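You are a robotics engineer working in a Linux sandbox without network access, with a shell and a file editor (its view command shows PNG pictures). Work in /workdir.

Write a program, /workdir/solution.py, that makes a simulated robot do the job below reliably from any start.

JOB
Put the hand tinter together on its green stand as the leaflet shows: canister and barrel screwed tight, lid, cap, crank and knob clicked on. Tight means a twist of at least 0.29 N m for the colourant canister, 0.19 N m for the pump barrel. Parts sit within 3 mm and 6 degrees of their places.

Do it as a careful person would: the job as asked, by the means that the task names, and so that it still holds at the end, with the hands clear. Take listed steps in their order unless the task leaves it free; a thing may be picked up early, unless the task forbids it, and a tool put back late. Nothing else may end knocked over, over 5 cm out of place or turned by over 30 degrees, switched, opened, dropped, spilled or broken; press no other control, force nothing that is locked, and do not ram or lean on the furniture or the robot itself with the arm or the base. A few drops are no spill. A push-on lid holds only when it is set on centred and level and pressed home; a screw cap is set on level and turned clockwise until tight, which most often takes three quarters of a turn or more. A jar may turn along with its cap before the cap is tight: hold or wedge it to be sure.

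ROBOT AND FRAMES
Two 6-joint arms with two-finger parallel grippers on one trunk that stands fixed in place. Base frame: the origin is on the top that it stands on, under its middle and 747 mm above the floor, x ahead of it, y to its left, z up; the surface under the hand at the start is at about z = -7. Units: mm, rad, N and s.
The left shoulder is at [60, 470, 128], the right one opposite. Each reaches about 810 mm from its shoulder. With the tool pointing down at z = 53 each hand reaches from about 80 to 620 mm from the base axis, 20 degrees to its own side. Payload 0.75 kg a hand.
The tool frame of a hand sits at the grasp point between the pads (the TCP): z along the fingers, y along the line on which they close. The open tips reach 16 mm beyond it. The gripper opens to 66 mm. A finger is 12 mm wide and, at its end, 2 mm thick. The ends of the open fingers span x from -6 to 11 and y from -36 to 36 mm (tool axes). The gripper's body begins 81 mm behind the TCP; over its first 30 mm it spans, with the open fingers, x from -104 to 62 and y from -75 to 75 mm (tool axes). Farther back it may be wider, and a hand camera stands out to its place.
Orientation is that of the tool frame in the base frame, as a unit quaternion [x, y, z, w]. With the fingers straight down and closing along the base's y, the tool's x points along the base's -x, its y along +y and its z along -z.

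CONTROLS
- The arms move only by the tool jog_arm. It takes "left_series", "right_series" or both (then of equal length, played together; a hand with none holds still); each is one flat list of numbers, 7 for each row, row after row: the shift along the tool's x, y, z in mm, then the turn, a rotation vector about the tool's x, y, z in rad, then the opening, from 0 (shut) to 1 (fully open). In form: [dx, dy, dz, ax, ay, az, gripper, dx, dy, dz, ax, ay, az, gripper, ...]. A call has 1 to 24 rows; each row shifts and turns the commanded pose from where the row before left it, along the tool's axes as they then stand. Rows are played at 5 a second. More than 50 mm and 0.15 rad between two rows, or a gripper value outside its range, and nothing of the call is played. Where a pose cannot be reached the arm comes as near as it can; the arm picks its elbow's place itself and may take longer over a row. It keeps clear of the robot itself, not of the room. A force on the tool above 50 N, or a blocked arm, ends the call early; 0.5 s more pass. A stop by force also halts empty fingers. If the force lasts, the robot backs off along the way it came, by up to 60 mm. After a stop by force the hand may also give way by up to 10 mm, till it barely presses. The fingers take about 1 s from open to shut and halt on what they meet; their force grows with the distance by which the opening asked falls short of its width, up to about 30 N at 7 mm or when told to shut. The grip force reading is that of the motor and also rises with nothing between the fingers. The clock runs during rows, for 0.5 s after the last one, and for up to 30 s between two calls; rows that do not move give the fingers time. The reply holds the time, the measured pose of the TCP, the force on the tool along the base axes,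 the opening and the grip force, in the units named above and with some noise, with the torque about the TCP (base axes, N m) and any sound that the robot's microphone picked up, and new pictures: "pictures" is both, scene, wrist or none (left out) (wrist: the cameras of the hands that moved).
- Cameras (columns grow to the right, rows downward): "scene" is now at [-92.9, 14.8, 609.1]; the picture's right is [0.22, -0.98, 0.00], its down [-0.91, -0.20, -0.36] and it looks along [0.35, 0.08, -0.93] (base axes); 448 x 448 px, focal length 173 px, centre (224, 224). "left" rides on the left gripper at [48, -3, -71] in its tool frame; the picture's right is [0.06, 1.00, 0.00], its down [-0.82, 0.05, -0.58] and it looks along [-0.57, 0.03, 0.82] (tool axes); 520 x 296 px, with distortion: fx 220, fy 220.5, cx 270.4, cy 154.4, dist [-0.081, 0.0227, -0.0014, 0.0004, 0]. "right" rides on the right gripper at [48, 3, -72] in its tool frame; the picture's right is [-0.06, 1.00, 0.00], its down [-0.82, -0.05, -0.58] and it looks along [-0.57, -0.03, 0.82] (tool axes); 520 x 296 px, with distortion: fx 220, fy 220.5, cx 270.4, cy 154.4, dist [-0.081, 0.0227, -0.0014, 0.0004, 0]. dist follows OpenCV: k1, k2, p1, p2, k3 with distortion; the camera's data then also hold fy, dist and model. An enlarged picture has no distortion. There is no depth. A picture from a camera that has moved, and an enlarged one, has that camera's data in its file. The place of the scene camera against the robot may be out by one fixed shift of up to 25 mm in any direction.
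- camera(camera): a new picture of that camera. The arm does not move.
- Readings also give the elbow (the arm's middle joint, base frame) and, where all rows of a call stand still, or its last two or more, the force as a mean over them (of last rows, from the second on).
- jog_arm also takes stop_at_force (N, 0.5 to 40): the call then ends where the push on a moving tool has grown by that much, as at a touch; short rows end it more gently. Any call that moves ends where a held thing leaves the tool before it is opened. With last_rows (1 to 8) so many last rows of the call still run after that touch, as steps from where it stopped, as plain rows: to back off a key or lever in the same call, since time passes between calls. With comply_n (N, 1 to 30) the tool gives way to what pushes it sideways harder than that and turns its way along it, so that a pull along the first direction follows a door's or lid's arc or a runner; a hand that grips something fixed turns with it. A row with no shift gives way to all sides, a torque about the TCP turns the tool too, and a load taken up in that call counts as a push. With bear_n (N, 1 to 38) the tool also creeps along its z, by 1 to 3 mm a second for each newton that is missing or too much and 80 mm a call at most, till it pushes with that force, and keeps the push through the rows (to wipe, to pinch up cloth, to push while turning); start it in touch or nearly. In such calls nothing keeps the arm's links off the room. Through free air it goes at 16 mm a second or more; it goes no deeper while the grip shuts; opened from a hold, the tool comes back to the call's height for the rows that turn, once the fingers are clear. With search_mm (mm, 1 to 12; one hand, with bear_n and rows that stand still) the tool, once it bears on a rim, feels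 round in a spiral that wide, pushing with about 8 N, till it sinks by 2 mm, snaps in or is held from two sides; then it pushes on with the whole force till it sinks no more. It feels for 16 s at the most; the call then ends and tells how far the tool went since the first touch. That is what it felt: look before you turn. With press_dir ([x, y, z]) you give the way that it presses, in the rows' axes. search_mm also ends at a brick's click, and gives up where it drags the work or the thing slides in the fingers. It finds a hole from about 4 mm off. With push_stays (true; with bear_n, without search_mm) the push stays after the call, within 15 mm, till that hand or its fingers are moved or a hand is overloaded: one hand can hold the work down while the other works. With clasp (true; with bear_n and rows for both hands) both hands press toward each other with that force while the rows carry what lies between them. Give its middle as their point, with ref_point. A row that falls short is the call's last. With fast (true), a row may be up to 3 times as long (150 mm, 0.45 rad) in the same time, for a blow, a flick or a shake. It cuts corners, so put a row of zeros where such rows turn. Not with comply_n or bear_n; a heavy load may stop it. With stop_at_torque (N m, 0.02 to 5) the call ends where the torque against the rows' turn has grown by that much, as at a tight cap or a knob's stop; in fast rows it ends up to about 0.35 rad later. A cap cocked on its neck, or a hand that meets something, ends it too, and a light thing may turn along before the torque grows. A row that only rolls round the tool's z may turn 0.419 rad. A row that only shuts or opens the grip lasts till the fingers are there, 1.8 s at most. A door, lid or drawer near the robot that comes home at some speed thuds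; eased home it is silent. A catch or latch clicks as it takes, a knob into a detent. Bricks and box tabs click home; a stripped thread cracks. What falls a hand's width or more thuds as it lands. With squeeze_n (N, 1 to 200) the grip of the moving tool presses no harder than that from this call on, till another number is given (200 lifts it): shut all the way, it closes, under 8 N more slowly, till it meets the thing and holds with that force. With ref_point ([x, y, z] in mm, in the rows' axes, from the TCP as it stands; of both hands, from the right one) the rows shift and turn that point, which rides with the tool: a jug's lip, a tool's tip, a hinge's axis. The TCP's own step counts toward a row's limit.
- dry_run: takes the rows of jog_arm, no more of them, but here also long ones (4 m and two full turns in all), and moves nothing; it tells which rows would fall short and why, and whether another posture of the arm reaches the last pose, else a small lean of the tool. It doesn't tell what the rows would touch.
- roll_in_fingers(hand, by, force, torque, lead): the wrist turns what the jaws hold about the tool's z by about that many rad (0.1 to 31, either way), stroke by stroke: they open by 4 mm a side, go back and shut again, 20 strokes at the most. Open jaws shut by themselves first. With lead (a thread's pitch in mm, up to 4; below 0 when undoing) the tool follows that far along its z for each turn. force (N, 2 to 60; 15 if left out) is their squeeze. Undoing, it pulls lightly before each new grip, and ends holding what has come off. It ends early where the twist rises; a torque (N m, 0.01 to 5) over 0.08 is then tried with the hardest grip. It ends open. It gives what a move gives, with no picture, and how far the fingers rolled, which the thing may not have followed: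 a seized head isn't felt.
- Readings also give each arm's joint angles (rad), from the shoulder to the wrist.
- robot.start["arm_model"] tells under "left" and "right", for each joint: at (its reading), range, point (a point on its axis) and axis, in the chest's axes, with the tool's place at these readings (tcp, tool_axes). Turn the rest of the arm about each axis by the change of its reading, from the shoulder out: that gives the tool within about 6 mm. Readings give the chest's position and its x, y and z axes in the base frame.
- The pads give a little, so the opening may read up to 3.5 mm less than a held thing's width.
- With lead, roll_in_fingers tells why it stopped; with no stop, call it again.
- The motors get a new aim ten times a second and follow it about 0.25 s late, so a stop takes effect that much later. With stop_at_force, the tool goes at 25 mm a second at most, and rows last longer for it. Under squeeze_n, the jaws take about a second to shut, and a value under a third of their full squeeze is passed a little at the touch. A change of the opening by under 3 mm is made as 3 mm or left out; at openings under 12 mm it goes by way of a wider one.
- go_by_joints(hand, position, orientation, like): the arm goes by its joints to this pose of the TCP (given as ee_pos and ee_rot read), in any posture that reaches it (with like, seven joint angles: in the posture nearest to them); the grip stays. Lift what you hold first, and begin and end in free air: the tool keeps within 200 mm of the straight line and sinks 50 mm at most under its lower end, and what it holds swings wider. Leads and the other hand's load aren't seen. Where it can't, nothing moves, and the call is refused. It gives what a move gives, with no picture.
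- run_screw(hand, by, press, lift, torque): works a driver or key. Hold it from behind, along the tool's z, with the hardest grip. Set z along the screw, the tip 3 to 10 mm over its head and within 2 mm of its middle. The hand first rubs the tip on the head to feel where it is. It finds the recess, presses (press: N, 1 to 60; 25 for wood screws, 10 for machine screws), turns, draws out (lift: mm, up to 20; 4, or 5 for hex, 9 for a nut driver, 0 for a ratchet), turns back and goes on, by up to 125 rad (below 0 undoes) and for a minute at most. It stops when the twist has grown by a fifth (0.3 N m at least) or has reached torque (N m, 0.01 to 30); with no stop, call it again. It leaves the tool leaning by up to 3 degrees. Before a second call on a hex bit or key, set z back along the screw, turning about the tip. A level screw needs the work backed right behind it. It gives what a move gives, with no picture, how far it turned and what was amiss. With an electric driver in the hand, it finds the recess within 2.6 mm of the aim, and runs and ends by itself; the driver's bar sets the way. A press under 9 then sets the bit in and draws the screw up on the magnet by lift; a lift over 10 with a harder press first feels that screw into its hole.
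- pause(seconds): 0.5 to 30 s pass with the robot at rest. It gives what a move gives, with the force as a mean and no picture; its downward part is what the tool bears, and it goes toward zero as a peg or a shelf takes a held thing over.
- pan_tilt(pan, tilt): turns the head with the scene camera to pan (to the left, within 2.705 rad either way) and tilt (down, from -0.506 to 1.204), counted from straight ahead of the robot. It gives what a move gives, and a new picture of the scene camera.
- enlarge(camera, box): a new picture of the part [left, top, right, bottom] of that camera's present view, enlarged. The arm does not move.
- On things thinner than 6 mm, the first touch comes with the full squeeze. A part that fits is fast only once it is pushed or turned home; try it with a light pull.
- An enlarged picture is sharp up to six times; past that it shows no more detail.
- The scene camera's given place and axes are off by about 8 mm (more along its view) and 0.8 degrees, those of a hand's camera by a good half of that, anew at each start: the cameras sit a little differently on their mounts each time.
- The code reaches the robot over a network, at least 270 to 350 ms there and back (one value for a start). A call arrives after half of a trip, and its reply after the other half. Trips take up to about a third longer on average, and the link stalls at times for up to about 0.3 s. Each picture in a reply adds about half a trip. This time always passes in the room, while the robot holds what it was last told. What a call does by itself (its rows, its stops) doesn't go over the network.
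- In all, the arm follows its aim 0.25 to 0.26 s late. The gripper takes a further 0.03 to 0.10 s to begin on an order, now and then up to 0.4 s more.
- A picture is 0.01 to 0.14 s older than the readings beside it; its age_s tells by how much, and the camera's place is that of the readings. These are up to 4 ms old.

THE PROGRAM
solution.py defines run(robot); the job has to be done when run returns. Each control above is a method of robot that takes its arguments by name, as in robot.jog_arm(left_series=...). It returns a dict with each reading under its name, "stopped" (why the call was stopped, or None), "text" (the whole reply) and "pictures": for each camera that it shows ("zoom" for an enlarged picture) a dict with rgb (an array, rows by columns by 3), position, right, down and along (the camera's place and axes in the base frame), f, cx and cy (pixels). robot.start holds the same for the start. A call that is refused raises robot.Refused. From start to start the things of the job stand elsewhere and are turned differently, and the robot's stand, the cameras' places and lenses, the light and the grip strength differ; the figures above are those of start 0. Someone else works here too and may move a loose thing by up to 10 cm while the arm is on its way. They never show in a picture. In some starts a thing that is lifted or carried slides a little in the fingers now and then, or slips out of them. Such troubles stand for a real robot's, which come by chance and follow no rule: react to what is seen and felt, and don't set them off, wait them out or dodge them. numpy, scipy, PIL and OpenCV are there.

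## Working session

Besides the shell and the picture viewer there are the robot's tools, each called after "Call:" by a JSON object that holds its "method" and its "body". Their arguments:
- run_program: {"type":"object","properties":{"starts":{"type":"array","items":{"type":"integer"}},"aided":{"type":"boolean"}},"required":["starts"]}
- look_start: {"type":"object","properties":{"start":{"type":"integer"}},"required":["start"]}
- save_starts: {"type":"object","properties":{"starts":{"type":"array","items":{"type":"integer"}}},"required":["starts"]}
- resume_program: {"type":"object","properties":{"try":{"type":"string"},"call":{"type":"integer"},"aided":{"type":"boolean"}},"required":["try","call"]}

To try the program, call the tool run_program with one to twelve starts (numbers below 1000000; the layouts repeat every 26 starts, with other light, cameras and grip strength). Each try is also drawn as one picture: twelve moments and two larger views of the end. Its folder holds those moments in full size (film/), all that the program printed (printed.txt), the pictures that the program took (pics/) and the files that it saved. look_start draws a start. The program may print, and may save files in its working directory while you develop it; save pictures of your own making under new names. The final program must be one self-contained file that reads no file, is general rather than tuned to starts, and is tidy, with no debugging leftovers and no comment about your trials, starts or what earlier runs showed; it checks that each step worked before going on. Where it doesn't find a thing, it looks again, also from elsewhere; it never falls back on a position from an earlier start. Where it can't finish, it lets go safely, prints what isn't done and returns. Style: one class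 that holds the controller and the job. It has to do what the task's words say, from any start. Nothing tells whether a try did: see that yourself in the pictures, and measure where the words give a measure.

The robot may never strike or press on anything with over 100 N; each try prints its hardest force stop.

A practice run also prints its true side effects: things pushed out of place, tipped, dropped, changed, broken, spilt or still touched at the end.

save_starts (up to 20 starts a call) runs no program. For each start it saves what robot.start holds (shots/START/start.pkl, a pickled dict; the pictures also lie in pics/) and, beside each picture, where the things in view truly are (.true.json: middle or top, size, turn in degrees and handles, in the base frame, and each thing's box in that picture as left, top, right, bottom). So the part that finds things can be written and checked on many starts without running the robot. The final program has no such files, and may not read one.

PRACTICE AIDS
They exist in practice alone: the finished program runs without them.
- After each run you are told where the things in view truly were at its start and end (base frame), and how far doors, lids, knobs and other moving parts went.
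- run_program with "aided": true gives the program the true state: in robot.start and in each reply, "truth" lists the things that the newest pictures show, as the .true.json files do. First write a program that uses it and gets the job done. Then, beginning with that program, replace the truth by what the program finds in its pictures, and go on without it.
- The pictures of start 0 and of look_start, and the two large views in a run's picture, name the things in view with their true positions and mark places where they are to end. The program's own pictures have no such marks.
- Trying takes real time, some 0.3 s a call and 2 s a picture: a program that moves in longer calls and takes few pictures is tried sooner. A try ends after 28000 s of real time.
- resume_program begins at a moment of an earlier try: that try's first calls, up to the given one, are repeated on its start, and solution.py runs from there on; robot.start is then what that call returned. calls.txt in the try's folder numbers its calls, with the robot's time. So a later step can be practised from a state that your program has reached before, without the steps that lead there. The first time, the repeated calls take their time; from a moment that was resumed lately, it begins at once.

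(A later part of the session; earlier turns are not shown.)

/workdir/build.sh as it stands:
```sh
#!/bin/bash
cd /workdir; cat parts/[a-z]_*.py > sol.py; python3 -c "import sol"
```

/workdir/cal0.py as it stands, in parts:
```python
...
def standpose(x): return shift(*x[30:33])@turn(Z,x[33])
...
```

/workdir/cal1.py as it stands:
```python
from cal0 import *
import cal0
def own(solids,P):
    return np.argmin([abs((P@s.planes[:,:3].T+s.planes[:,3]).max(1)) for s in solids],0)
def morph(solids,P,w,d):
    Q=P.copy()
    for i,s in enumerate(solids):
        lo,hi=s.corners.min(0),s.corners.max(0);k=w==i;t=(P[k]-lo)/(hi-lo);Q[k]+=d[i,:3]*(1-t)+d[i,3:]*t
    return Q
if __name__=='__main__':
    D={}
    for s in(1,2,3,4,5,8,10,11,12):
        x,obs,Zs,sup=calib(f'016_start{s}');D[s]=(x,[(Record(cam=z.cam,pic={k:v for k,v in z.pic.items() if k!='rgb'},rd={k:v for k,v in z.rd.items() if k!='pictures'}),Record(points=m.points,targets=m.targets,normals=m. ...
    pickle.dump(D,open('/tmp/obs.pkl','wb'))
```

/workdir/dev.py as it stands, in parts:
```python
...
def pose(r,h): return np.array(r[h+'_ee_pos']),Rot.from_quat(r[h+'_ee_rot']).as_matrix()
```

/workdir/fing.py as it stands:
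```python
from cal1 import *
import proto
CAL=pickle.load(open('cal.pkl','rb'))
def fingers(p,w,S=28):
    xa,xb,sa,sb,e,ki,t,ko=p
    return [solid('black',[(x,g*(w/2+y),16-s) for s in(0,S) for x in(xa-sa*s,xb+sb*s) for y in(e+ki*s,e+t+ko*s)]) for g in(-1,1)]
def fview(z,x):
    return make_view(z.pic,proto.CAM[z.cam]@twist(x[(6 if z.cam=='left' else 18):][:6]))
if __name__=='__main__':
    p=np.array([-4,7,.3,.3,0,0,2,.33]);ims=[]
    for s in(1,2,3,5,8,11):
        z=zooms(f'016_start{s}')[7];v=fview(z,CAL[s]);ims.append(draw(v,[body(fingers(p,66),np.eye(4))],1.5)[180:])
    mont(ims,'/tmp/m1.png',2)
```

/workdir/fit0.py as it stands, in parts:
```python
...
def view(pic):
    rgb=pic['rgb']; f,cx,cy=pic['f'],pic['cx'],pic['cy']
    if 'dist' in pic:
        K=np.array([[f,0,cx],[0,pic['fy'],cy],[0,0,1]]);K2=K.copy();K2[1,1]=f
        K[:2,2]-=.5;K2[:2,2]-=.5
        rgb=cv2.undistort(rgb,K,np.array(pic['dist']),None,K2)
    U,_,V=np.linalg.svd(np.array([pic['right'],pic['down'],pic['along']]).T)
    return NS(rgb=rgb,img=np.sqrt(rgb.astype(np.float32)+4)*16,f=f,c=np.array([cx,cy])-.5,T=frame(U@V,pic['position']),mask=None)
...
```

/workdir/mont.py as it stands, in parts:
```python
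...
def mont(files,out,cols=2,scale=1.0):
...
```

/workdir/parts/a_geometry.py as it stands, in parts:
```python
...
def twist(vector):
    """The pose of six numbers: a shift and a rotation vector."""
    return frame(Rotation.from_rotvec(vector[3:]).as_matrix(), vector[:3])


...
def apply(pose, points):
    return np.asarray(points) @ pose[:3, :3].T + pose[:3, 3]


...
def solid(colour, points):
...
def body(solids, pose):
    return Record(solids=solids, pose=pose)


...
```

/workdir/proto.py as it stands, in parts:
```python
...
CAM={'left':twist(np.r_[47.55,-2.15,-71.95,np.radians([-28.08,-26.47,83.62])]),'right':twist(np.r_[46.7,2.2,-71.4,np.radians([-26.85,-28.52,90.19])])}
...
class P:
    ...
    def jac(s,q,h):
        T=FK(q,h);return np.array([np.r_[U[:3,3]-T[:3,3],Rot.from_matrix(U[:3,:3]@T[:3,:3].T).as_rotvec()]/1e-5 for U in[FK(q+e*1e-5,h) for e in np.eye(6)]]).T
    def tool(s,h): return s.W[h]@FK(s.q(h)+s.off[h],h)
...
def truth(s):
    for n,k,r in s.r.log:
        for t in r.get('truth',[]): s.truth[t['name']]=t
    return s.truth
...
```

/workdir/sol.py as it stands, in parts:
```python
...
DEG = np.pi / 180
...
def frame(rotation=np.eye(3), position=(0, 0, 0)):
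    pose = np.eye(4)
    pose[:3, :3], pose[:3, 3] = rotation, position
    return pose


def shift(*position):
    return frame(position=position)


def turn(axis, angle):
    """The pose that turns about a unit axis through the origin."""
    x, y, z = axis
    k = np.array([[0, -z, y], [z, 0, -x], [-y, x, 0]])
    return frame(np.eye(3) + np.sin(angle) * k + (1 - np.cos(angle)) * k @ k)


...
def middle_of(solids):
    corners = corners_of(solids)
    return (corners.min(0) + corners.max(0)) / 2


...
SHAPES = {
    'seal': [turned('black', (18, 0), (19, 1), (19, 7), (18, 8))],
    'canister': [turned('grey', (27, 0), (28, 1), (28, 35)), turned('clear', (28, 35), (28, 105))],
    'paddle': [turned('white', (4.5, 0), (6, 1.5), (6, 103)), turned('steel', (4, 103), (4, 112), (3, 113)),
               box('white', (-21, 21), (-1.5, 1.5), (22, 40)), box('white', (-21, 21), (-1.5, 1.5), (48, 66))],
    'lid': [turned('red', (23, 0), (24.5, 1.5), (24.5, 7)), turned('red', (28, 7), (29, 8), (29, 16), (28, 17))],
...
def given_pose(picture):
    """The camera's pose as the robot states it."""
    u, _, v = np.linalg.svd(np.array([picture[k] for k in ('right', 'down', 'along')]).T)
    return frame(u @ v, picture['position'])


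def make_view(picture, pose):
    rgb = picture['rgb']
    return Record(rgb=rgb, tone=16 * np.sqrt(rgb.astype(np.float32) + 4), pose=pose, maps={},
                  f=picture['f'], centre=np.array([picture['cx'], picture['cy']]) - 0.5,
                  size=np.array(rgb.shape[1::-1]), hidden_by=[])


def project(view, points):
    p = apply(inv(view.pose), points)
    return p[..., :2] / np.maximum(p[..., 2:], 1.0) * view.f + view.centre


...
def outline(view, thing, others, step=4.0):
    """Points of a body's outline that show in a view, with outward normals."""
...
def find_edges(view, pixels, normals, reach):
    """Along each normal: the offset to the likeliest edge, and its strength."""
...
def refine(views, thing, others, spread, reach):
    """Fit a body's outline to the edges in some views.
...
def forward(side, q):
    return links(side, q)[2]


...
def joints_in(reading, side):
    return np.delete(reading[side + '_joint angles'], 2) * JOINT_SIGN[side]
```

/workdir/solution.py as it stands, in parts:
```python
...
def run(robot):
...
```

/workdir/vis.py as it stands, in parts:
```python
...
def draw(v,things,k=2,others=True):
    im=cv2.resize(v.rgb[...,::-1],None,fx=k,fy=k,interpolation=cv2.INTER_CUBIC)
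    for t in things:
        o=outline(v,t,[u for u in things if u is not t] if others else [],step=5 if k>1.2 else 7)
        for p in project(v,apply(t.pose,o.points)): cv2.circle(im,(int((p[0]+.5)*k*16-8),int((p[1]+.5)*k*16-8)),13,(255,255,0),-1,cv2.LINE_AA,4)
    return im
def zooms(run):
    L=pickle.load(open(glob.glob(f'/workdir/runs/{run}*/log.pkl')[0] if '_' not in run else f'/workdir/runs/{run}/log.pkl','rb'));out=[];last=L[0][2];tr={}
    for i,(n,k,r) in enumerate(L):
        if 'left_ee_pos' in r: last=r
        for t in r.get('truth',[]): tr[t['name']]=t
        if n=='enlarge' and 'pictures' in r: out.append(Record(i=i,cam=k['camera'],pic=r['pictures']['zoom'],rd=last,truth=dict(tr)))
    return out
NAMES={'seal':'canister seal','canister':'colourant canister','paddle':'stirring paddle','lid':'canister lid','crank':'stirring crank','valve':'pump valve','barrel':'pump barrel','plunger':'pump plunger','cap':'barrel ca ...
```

View /tmp/m1.png

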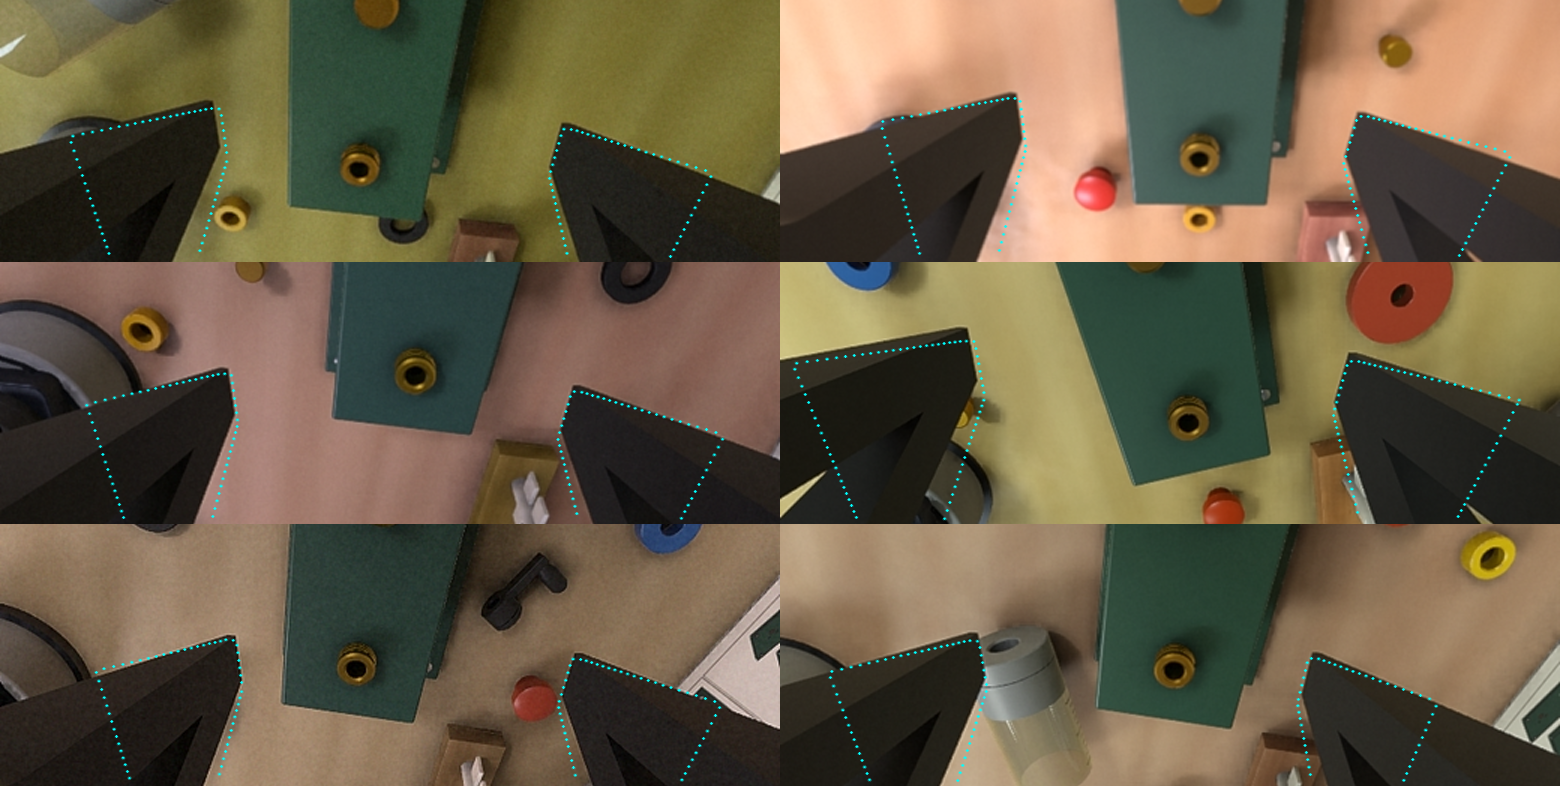

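```bash
cd /workdir; cat > fing2.py <<'E'
from fing import *
import cal4
D=cal4.D;cams=[]
for s in D:
    x,obs,tz=D[s];x=CAL[s]
    def res(x):
        r=[(x-np.r_[np.zeros(32),-5,0])/SIG]
        for z,m in obs:
            v=Record(pose=cam(z,x),f=m.view.f,centre=m.view.centre);e=((project(v,apply(standpose(x),m.points))-m.targets)*m.normals).sum(1)
            r.append(e*np.sqrt(m.weight*min(1,12/len(e)))/.6)
        return np.concatenate(r)
    o=least_squares(res,x,x_scale=np.minimum(SIG,np.r_[np.ones(33)*10,.02]));C=inv(o.jac.T@o.jac);Zs=zooms(f'016_start{s}')
    for h,k,zz in(('left',6,Zs[6:9]),('right',18,[z for z in Zs if z.cam=='right'][1:4])):
        cams.append(Record(h=h,m0=o.x[k:k+6].copy(),m=o.x[k:k+6].copy(),W=np.linalg.cholesky(inv(C[k:k+6,k:k+6])).T,zs=zz,sd=np.sqrt(np.diag(C)[k:k+6])))
print(cams[0].sd,cams[1].sd)
cams.append(Record(h='left',m0=np.zeros(6),m=np.array([-1.,0,0,0,0,0]),W=np.diag(1/SIG[6:12]),zs=zooms('004_start0')))
def F(p,w,S=60):
    xa,xb,sa,sb,e,ki,t,ko,tz=p
    return [np.array([(x,g*(w/2+y),tz-s) for s in(0,S) for x in(xa-sa*s,xb+sb*s) for y in(e+ki*s,e+t+ko*s)]) for g in(-1,1)]
p=np.array([-4,7.5,.3,.3,0,.1,2,.33,16])
for it,reach in enumerate((14,10,6,4,3,3)):
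    O=[]
    for ci,c in enumerate(cams):
        for z in c.zs:
            w=z.rd[c.h+'_width']
            if w<5: continue
            v=make_view(z.pic,proto.CAM[c.h]@twist(c.m));P=F(p,w)
            for g in(0,1):
                o=outline(v,body([solid('black',P[g])],np.eye(4)),[]);k=o.points[:,2]>p[8]-25;pts,n=o.points[k],o.normals[k]
                s=(p[8]-pts[:,2]);u=(pts[:,0]-(p[0]-p[2]*s))/(p[1]+p[3]*s-p[0]+p[2]*s);t=(abs(pts[:,1])-w/2-p[4]-p[5]*s)/(p[6]+(p[7]-p[5])*s)
                px=project(v,pts);off,st=find_edges(v,px,n,reach);O.append((ci,w,2*g-1,s,u,t,n,px+off[:,None]*n,np.minimum(st/8,1)/(1+(off/reach*3)**2),v.f,v.centre))
    def res(y):
        q=y[:9];r=[(q-[-4,7.5,.3,.3,0,.1,2,.33,16])/[3,3,.05,.05,1,.1,.5,.1,5]]+[c.W@(y[9+6*i:15+6*i]-c.m0) for i,c in enumerate(cams)]
        for ci,w,g,s,u,t,n,tg,wt,f,ce in O:
            pts=np.c_[q[0]-q[2]*s+u*(q[1]+q[3]*s-q[0]+q[2]*s),g*(w/2+q[4]+q[5]*s+t*(q[6]+(q[7]-q[5])*s)),q[8]-s]
            v=Record(pose=proto.CAM[cams[ci].h]@twist(y[9+6*ci:15+6*ci]),f=f,centre=ce);r.append(((project(v,pts)-tg)*n).sum(1)*np.sqrt(wt*.15)/.6)
        return np.concatenate(r)
    o=least_squares(res,np.r_[p,np.concatenate([c.m for c in cams])],x_scale='jac',max_nfev=5);p=o.x[:9]
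    for i,c in enumerate(cams): c.m=o.x[9+6*i:15+6*i]
    r=o.fun[9+6*len(cams):];print(p.round(3).tolist(),np.sqrt((r**2).mean()/.15)*.6)
print(np.sqrt(np.diag(inv(o.jac.T@o.jac)))[:9].round(2).tolist())
print(np.array([np.r_[c.m[:3],c.m[:3]-c.m0[:3]] for c in cams]))
c=cams[-1];mont([draw(make_view(z.pic,proto.CAM['left']@twist(c.m)),[body([solid('black',P) for P in F(p,z.rd['left_width'])],np.eye(4))],1.3) for z in c.zs[:4]],'/tmp/m1.png',2)
E
python3 fing2.py
```

```text
[0.9 0.7 0.4 0.  0.  0. ] [1.  0.8 1.1 0.  0.  0. ]
[-2.035, 8.218, 0.333, 0.225, 0.182, 0.091, 2.258, 0.405, 15.812] 1.2172557388141674
[-1.471, 8.473, 0.342, 0.208, 0.082, 0.091, 1.867, 0.422, 15.813] 0.670530591950337
[-1.385, 8.547, 0.346, 0.204, 0.064, 0.093, 1.773, 0.429, 15.768] 0.3559751325125203
[-1.381, 8.559, 0.346, 0.203, 0.069, 0.092, 1.743, 0.432, 15.769] 0.23409016689201592
[-1.385, 8.551, 0.345, 0.202, 0.075, 0.092, 1.748, 0.432, 15.78] 0.19374862851722652
[-1.386, 8.546, 0.345, 0.203, 0.076, 0.092, 1.758, 0.432, 15.785] 0.19157600899861374
[0.16, 0.15, 0.01, 0.0, 0.07, 0.01, 0.11, 0.01, 0.23]
[[ 0.4 -2.3 -1.2  0.3 -0.4  0.1]
 [ 7.4 -2.4  7.2  0.1 -1.2  1.9]
 [-4.3 -0.5 -3.   0.2 -0.8 -0.3]
 [ 3.7 -2.  -4.2 -0.4 -1.2  2.9]
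 [-2.6 -3.2 -1.9 -0.3  0.2 -0.1]
 [-2.8  1.8  4.9  0.1  0.4 -0.9]
 [-1.  -5.4  1.7  0.1 -1.1 -1. ]
 [-7.9 -0.2 -9.9 -0.9 -1.5  0.8]
 [ 0.9  1.1  6.6  1.  -0.6 -0.5]
 [ 2.1 -4.2  3.8 -0.7  2.6 -3.6]
 [-3.3 -3.9 -3.7 -0.3 -0.5 -0.5]
 [-0.4 -1.5  4.3  0.9 -0.7  0.2]
 [-5.9 -3.5  8.6 -0.1  0.8  0.8]
 [ 1.4  2.6 -4.5 -0.7  0.5  0.3]
 [ 3.8 -3.5 -5.3 -0.6 -0.5 -0. ]
 [ 2.9  1.5  1.3 -0.2 -0.2  0.6]
 [-1.1  0.9  1.2  0.6  1.4  0.9]
 [ 0.6 -0.6  1.1 -1.9  3.3 -0.6]
 [-1.6  1.   0.4 -1.6  1.   0.4]]
```

View /tmp/m1.png

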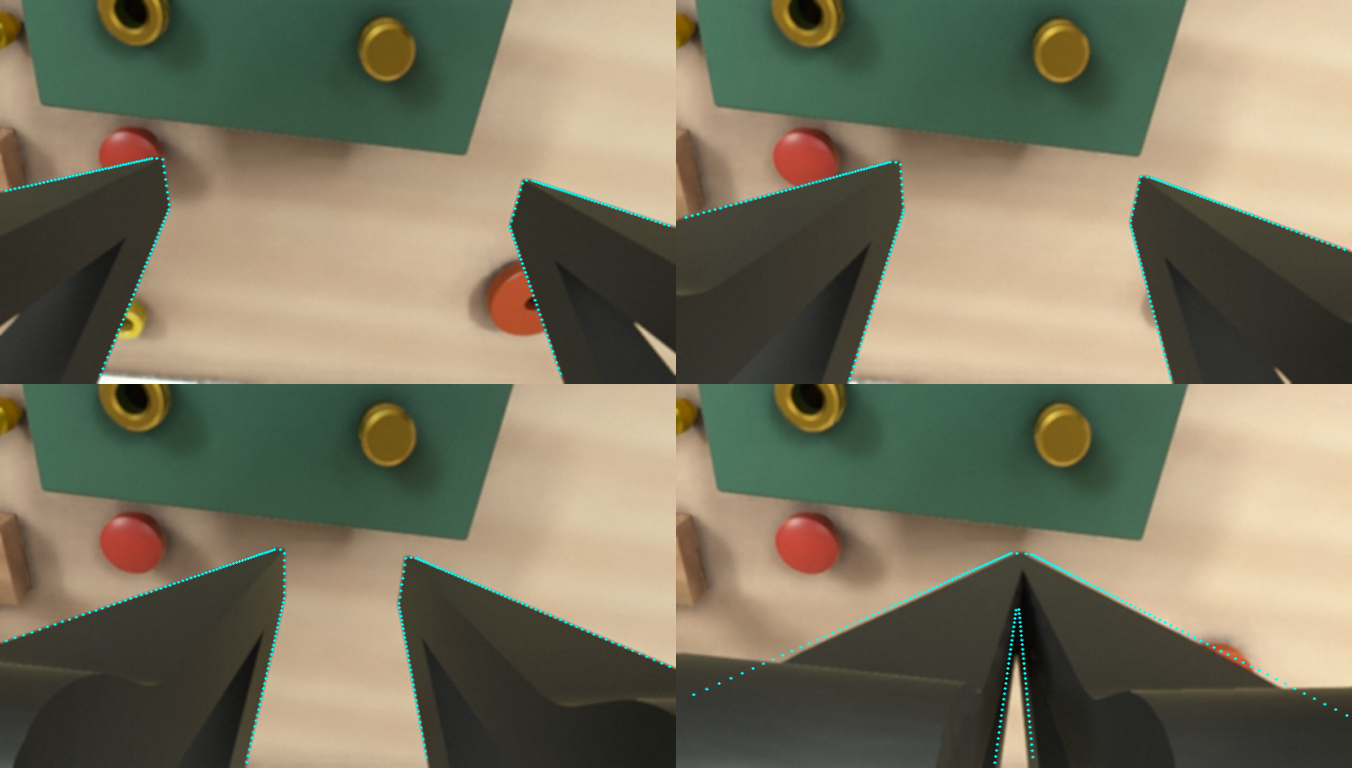

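```bash
cd /workdir
cat >> parts/e_arm.py <<'E'

def fingers(width, length=60.0):
    """The two wedges of a gripper, in the tool frame."""
    return [solid('black', [(x, sign * (width / 2 + y), 15.8 - s) for s in (0, length)
                            for x in (-1.4 - 0.345 * s, 8.55 + 0.203 * s)
                            for y in (0.08 + 0.092 * s, 1.84 + 0.432 * s)]) for sign in (-1, 1)]

E
./build.sh; cat > dims0.py <<'E'
from cal1 import *
def dimfit(solids,fits,fix):
    n=6*len(solids);H=np.zeros((n,n));g=np.zeros(n)
    for f in fits:
        ms=f.matches;ws=[own(solids,m.points) for m in ms]
        def r(p): return np.concatenate([((project(m.view,apply(f.pose@twist(p[:6]),morph(solids,m.points,w,p[6:].reshape(-1,6))))-m.targets)*m.normals).sum(1)*np.sqrt(m.weight) for m,w in zip(ms,ws)])
        r0=r(np.zeros(n+6));J=np.array([(r(e*1e-4)-r0)/1e-4 for e in np.eye(n+6)]).T
        A=J[:,:6];K=inv(A.T@A+np.diag(getattr(f,'prior',np.full(6,1e-3))))@A.T
        H+=J[:,6:].T@(J[:,6:]-A@K@J[:,6:]);g-=J[:,6:].T@(r0-A@K@r0)
    # (dr,dz0,dz1) per solid
    B=np.kron(np.eye(len(solids)),np.array([[-1,-1,0,1,1,0],[0,0,1,0,0,0],[0,0,0,0,0,1]]).T)
    pr=np.ones(3*len(solids));pr[fix]=1e6
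    return np.linalg.solve(B.T@H@B+np.diag(pr),B.T@g).reshape(-1,3)
if __name__=='__main__':
  ims=[]
  for run,items in(('013_start0',(('seal',0,[0]),('lid',4,[3]),('valve',20,[3]),('paddle',24,[0]))),('014_start0',(('knob',5,[3]),('collar',8,[0]),('cap',11,[3])))):
    Zs=zooms(run)
    for name,i,fix in items:
        fits=[];S=SHAPES[name]
        for z in (Zs[i+2:i+4] if run[2]=='3' else Zs[i+1:i+3]):
            v=make_view(z.pic,given_pose(z.pic));tool=forward('left',joints_in(z.rd,'left')+np.radians([-.49,0,-.11,1.73,1.46,-1.72]));t=z.truth[NAMES[name]]
            w=z.rd['left_width'];off={'seal':14.3,'lid':19.7,'valve':20.9,'paddle':53.5,'knob':24.9,'collar':19.4,'cap':19.2}[name]
            best=None
            for dx in(-12,0,12):
              for dz in(-12,0,12):
                T=shift(dx,0,dz)@tool@shift(2,0,off)@turn(Y,np.pi)@turn(Z,-34*DEG*(name=='paddle'))@shift(*-middle_of(S))
                f=refine([v],body(S,T),[],[10,10,10,.05,.05,.1],6)
                if best is None or f.support*f.shown>best.support*best.shown: best=f
            f=best;v.hidden_by=[body(fingers(w),f.pose@shift(*middle_of(S))@turn(Z,34*DEG*(name=='paddle'))@turn(Y,np.pi)@shift(-2,0,-off))]
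            f=refine([v],f,[],[10,10,10,.05,.05,.1],1.5);fits.append(f);ims.append(draw(v,[f],1))
        print(name,[round(f.support,2) for f in fits],dimfit(S,fits,fix).round(2).tolist())
  mont(ims,'/tmp/m1.png',3)
E
python3 dims0.py
```

```text
seal [np.float64(0.97), np.float64(0.91)] [[-0.0, -0.03, 0.03]]
lid [np.float64(0.85), np.float64(0.68)] [[0.03, 0.0, 0.14], [0.0, -0.06, -0.09]]
valve [np.float64(0.92), np.float64(0.83)] [[-0.02, -0.08, 0.14], [-0.0, -0.12, 0.07]]
paddle [np.float64(0.5), np.float64(0.6)] [[-0.0, -0.03, -0.0], [0.0, 0.0, 0.0], [-0.01, -0.05, -0.08], [0.0, 0.14, 0.03]]
knob [np.float64(0.82), np.float64(0.81)] [[-0.02, 0.12, -0.14], [0.0, 0.03, -0.01]]
collar [np.float64(0.89), np.float64(0.94)] [[-0.0, -0.04, 0.04]]
cap [np.float64(0.78), np.float64(0.88)] [[0.01, 0.03, -0.35], [-0.0, 0.04, 0.27]]
```

View /tmp/m1.png

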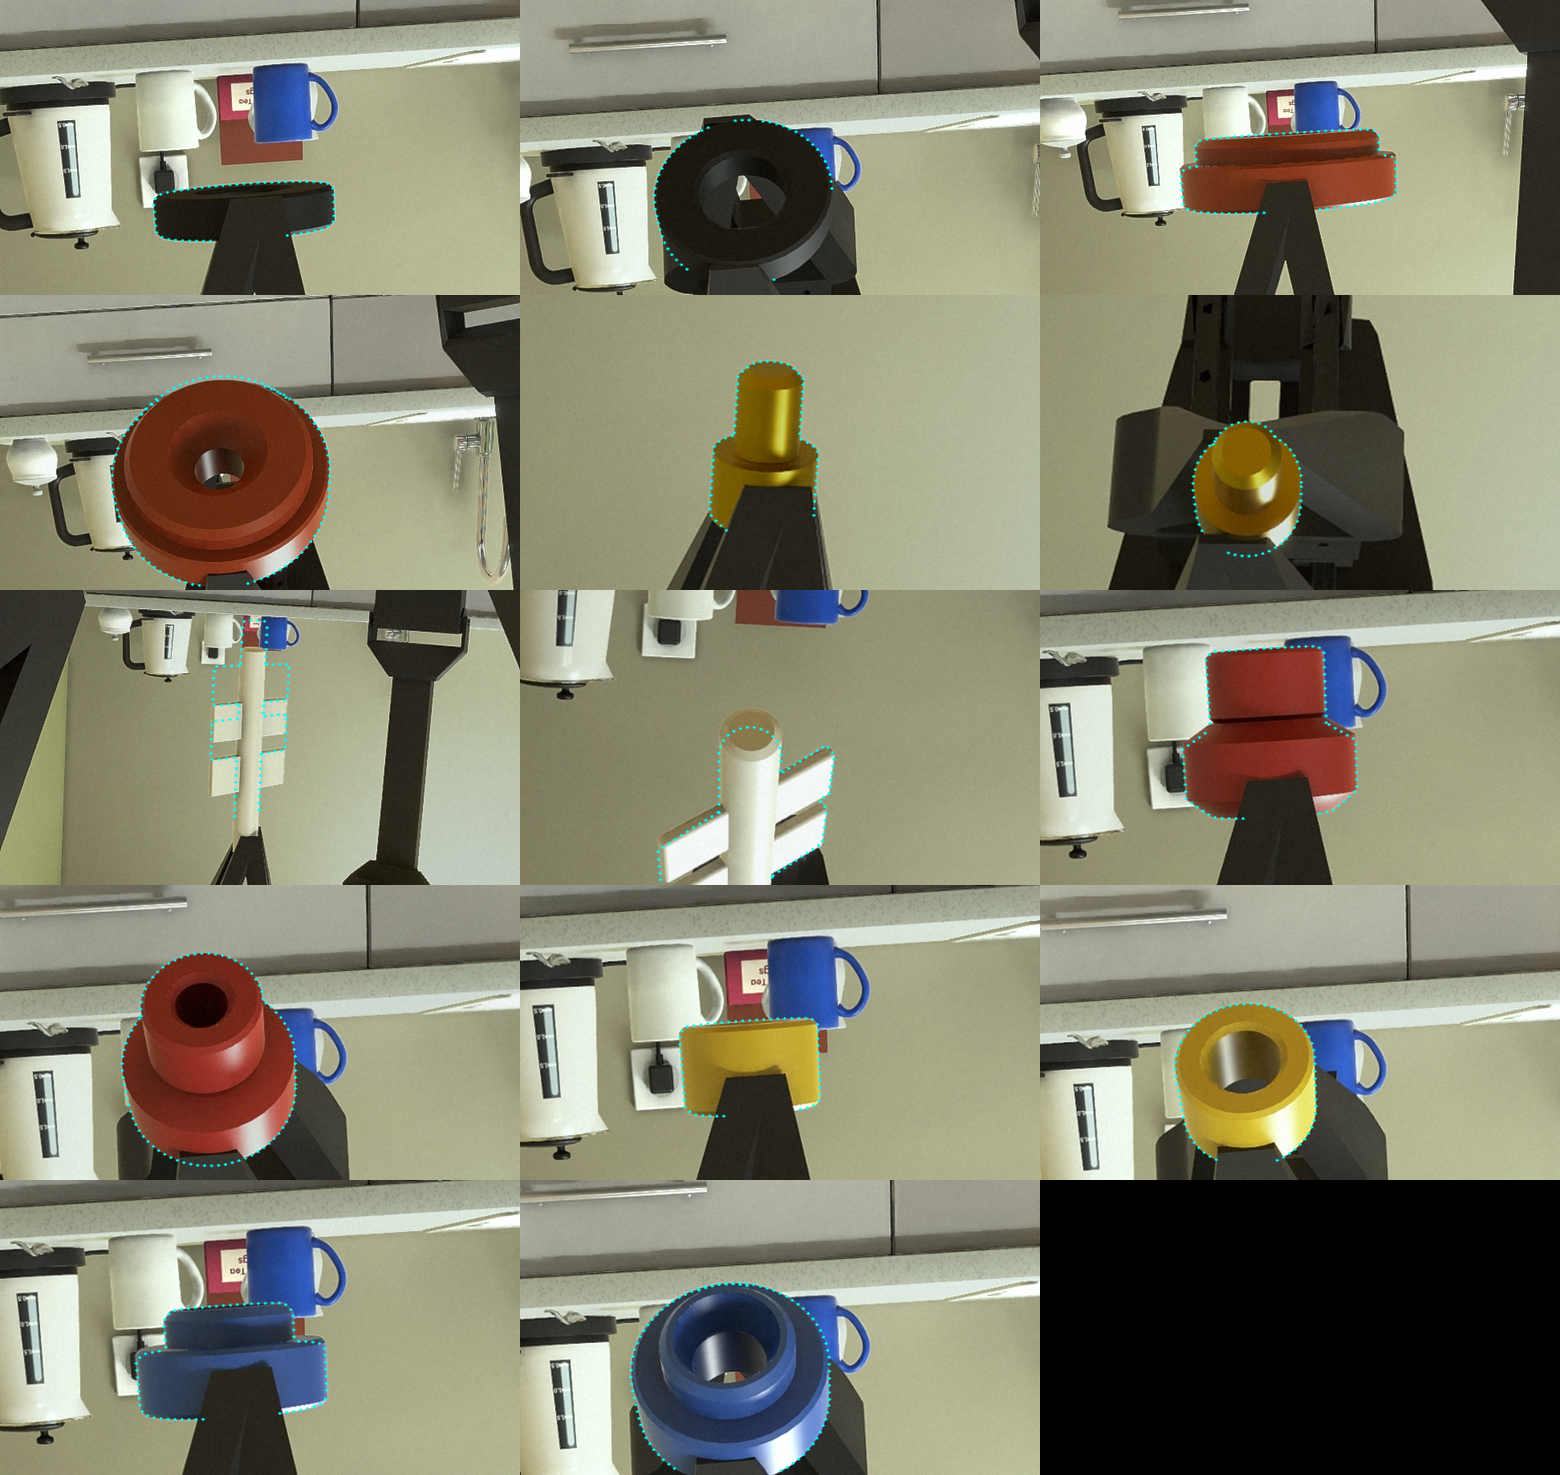

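```bash
cd /workdir && ls && cat build.sh && wc -l parts/*.py
```

```text
__pycache__
ba0.py
ba1.py
ba2.py
build.sh
cal.pkl
cal0.py
cal1.py
cal2.py
cal3.py
cal4.py
dev.py
dims0.py
err0.py
err1.py
fing.py
fing2.py
fit0.py
mont.py
parts
pics
proto.py
runs
shots
sol.py
solution.py
src
start0
vis.py
#!/bin/bash
cd /workdir; cat parts/[a-z]_*.py > sol.py; python3 -c "import sol"
  135 parts/a_geometry.py
   27 parts/b_models.py
  128 parts/c_vision.py
  120 parts/d_search.py
   49 parts/e_arm.py
  459 total
```

```bash
cd /workdir && cat parts/a_geometry.py parts/b_models.py
```

```text
"""Assemble the hand tinter on its stand, in the order of its leaflet.

Every thing is modelled as a few coloured convex solids. The same models serve
to find things in pictures, to measure them by their outlines, and to keep the
hands clear of them. Units are mm, rad, N and s.
"""
from types import SimpleNamespace as Record

import cv2
import numpy as np
from numpy.linalg import inv, norm
from scipy.ndimage import gaussian_filter1d
from scipy.optimize import least_squares
from scipy.spatial import ConvexHull
from scipy.spatial.transform import Rotation

DEG = np.pi / 180
X, Y, Z = np.eye(3)


# ---------------------------------------------------------------- poses

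def frame(rotation=np.eye(3), position=(0, 0, 0)):
    pose = np.eye(4)
    pose[:3, :3], pose[:3, 3] = rotation, position
    return pose


def shift(*position):
    return frame(position=position)


def turn(axis, angle):
    """The pose that turns about a unit axis through the origin."""
    x, y, z = axis
    k = np.array([[0, -z, y], [z, 0, -x], [-y, x, 0]])
    return frame(np.eye(3) + np.sin(angle) * k + (1 - np.cos(angle)) * k @ k)


def twist(vector):
    """The pose of six numbers: a shift and a rotation vector."""
    return frame(Rotation.from_rotvec(vector[3:]).as_matrix(), vector[:3])


def untwist(pose):
    return np.r_[pose[:3, 3], Rotation.from_matrix(pose[:3, :3]).as_rotvec()]


def apply(pose, points):
    return np.asarray(points) @ pose[:3, :3].T + pose[:3, 3]


def unit(vector):
    return vector / np.maximum(norm(vector, axis=-1, keepdims=True), 1e-9)


def lean(pose):
    """The angle between a pose's z axis and straight up."""
    return np.arccos(np.clip(pose[2, 2], -1, 1))


def pointing(heading, tilt=0.0, roll=0.0):
    """A tool that points down, raised by tilt toward heading, then rolled."""
    return turn(Z, heading) @ turn(Y, np.pi - tilt) @ turn(Z, roll)


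# ---------------------------------------------------------------- solids

def solid(colour, points):
    hull = ConvexHull(points)
    corners = hull.points[hull.vertices]
    middle = (corners.min(0) + corners.max(0)) / 2
    return Record(colour=colour, corners=corners, middle=middle,
                  radius=norm(corners - middle, axis=1).max(),
                  planes=np.unique(hull.equations.round(5), axis=0))


def turned(colour, *profile, x=0.0):
    """A solid of revolution from (radius, height) pairs."""
    angles = np.linspace(0, 2 * np.pi, 36, endpoint=False)
    return solid(colour, [(x + r * np.cos(a), r * np.sin(a), z)
                          for r, z in profile for a in angles])


def box(colour, xs, ys, zs, bevel=0.0):
    insets = bevel * (1 - np.eye(3))
    return solid(colour, [(x, y, z) for i, j, k in insets for x in (xs[0] + i, xs[1] - i)
                          for y in (ys[0] + j, ys[1] - j) for z in (zs[0] + k, zs[1] - k)])


def body(solids, pose):
    return Record(solids=solids, pose=pose)


def corners_of(solids):
    return np.vstack([s.corners for s in solids])


def middle_of(solids):
    corners = corners_of(solids)
    return (corners.min(0) + corners.max(0)) / 2


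def cast(bodies, eye, rays, skip=None):
    """How far each ray runs to the first solid, and that solid's colour."""
    depth = np.full(len(rays), np.inf)
    colour = np.full(len(rays), '', object)
    for b in bodies:
        start, ways = apply(inv(b.pose), eye), rays @ b.pose[:3, :3]
        for s in b.solids:
            gap = s.middle - start
            near = np.flatnonzero(gap @ gap - (ways @ gap) ** 2 < s.radius ** 2)
            if s is skip or not len(near):
                continue
            slope = ways[near] @ s.planes[:, :3].T + 1e-12
            run = -(s.planes[:, :3] @ start + s.planes[:, 3]) / slope
            enter = np.where(slope < 0, run, -np.inf).max(1)
            leave = np.where(slope > 0, run, np.inf).min(1)
            first = (0 < enter) & (enter < leave) & (enter < depth[near])
            depth[near[first]], colour[near[first]] = enter[first], s.colour
    return depth, colour


def clearance(balls, bodies, enough=30.0):
    """The least gap between balls (x, y, z, radius) and bodies."""
    least = enough
    for b in bodies:
        points = apply(inv(b.pose), balls[:, :3])
        for s in b.solids:
            near = norm(points - s.middle, axis=1) - balls[:, 3] < s.radius + least
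            if near.any():
                gaps = (points[near] @ s.planes[:, :3].T + s.planes[:, 3]).max(1)
                least = min(least, (gaps - balls[near, 3]).min())
    return least


# ---------------------------------------------------------------- the things

# The stand's frame: on the table under the middle of the top plate, x toward the pump.
CANISTER_X, PUMP_X, DECK = -40.0, 45.0, 70.0
STAND = [box('green', (-90, 90), (-50, 60), (0, 6), 1.2), box('green', (-69.5, -5), (-20, 30), (3, 61), 1.5),
         box('green', (-85, 85), (-40, 40), (58, DECK), 1.5),
         turned('brass', (9, DECK), (9, 89.6), (8, 90.6), x=CANISTER_X),
         turned('brass', (9, DECK), (9, 80), (8, 81), x=PUMP_X)]
LEAFLET = [solid('white', [(x, y, z) for x, z in ((0, 0), (2, 0), (75, 263), (73, 264)) for y in (-210, 210)])]

SHAPES = {
    'seal': [turned('black', (18, 0), (19, 1), (19, 7), (18, 8))],
    'canister': [turned('grey', (27, 0), (28, 1), (28, 35)), turned('clear', (28, 35), (28, 105))],
    'paddle': [turned('white', (4.5, 0), (6, 1.5), (6, 103)), turned('steel', (4, 103), (4, 112), (3, 113)),
               box('white', (-21, 21), (-1.5, 1.5), (22, 40)), box('white', (-21, 21), (-1.5, 1.5), (48, 66))],
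    'lid': [turned('red', (23, 0), (24.5, 1.5), (24.5, 7)), turned('red', (28, 7), (29, 8), (29, 16), (28, 17))],
    'crank': [turned('black', (11, 0), (11, 15), (9, 17)), box('black', (0, 41), (-6, 6), (0, 5)),
              turned('black', (4.5, 5), (6, 12), (6, 23), (4, 27), x=35)],
    'valve': [turned('brass', (3.5, 0), (5, 1.5), (5, 13)), turned('brass', (8, 13), (8, 22.5), (6.5, 24))],
    'barrel': [turned('grey', (17, 0), (18, 1), (18, 30)), turned('clear', (15, 30), (15, 95))],
    'plunger': [turned('white', (10.5, 0), (11.5, 1), (11.5, 14)), turned('steel', (6, 14), (6, 96)),
                turned('steel', (4, 96), (4, 105), (3, 106))],
    'cap': [turned('blue', (10, 0), (11.5, 1.5), (11.5, 7)), turned('blue', (16, 7), (17, 8), (17, 16), (16, 17))],
    'collar': [turned('yellow', (11, 0), (12, 1), (12, 13), (11, 14))],
    'knob': [turned('red', (9, 0), (10, 1), (10, 12)), turned('red', (10, 12), (15, 15), (15, 23), (11, 26))],
}
```

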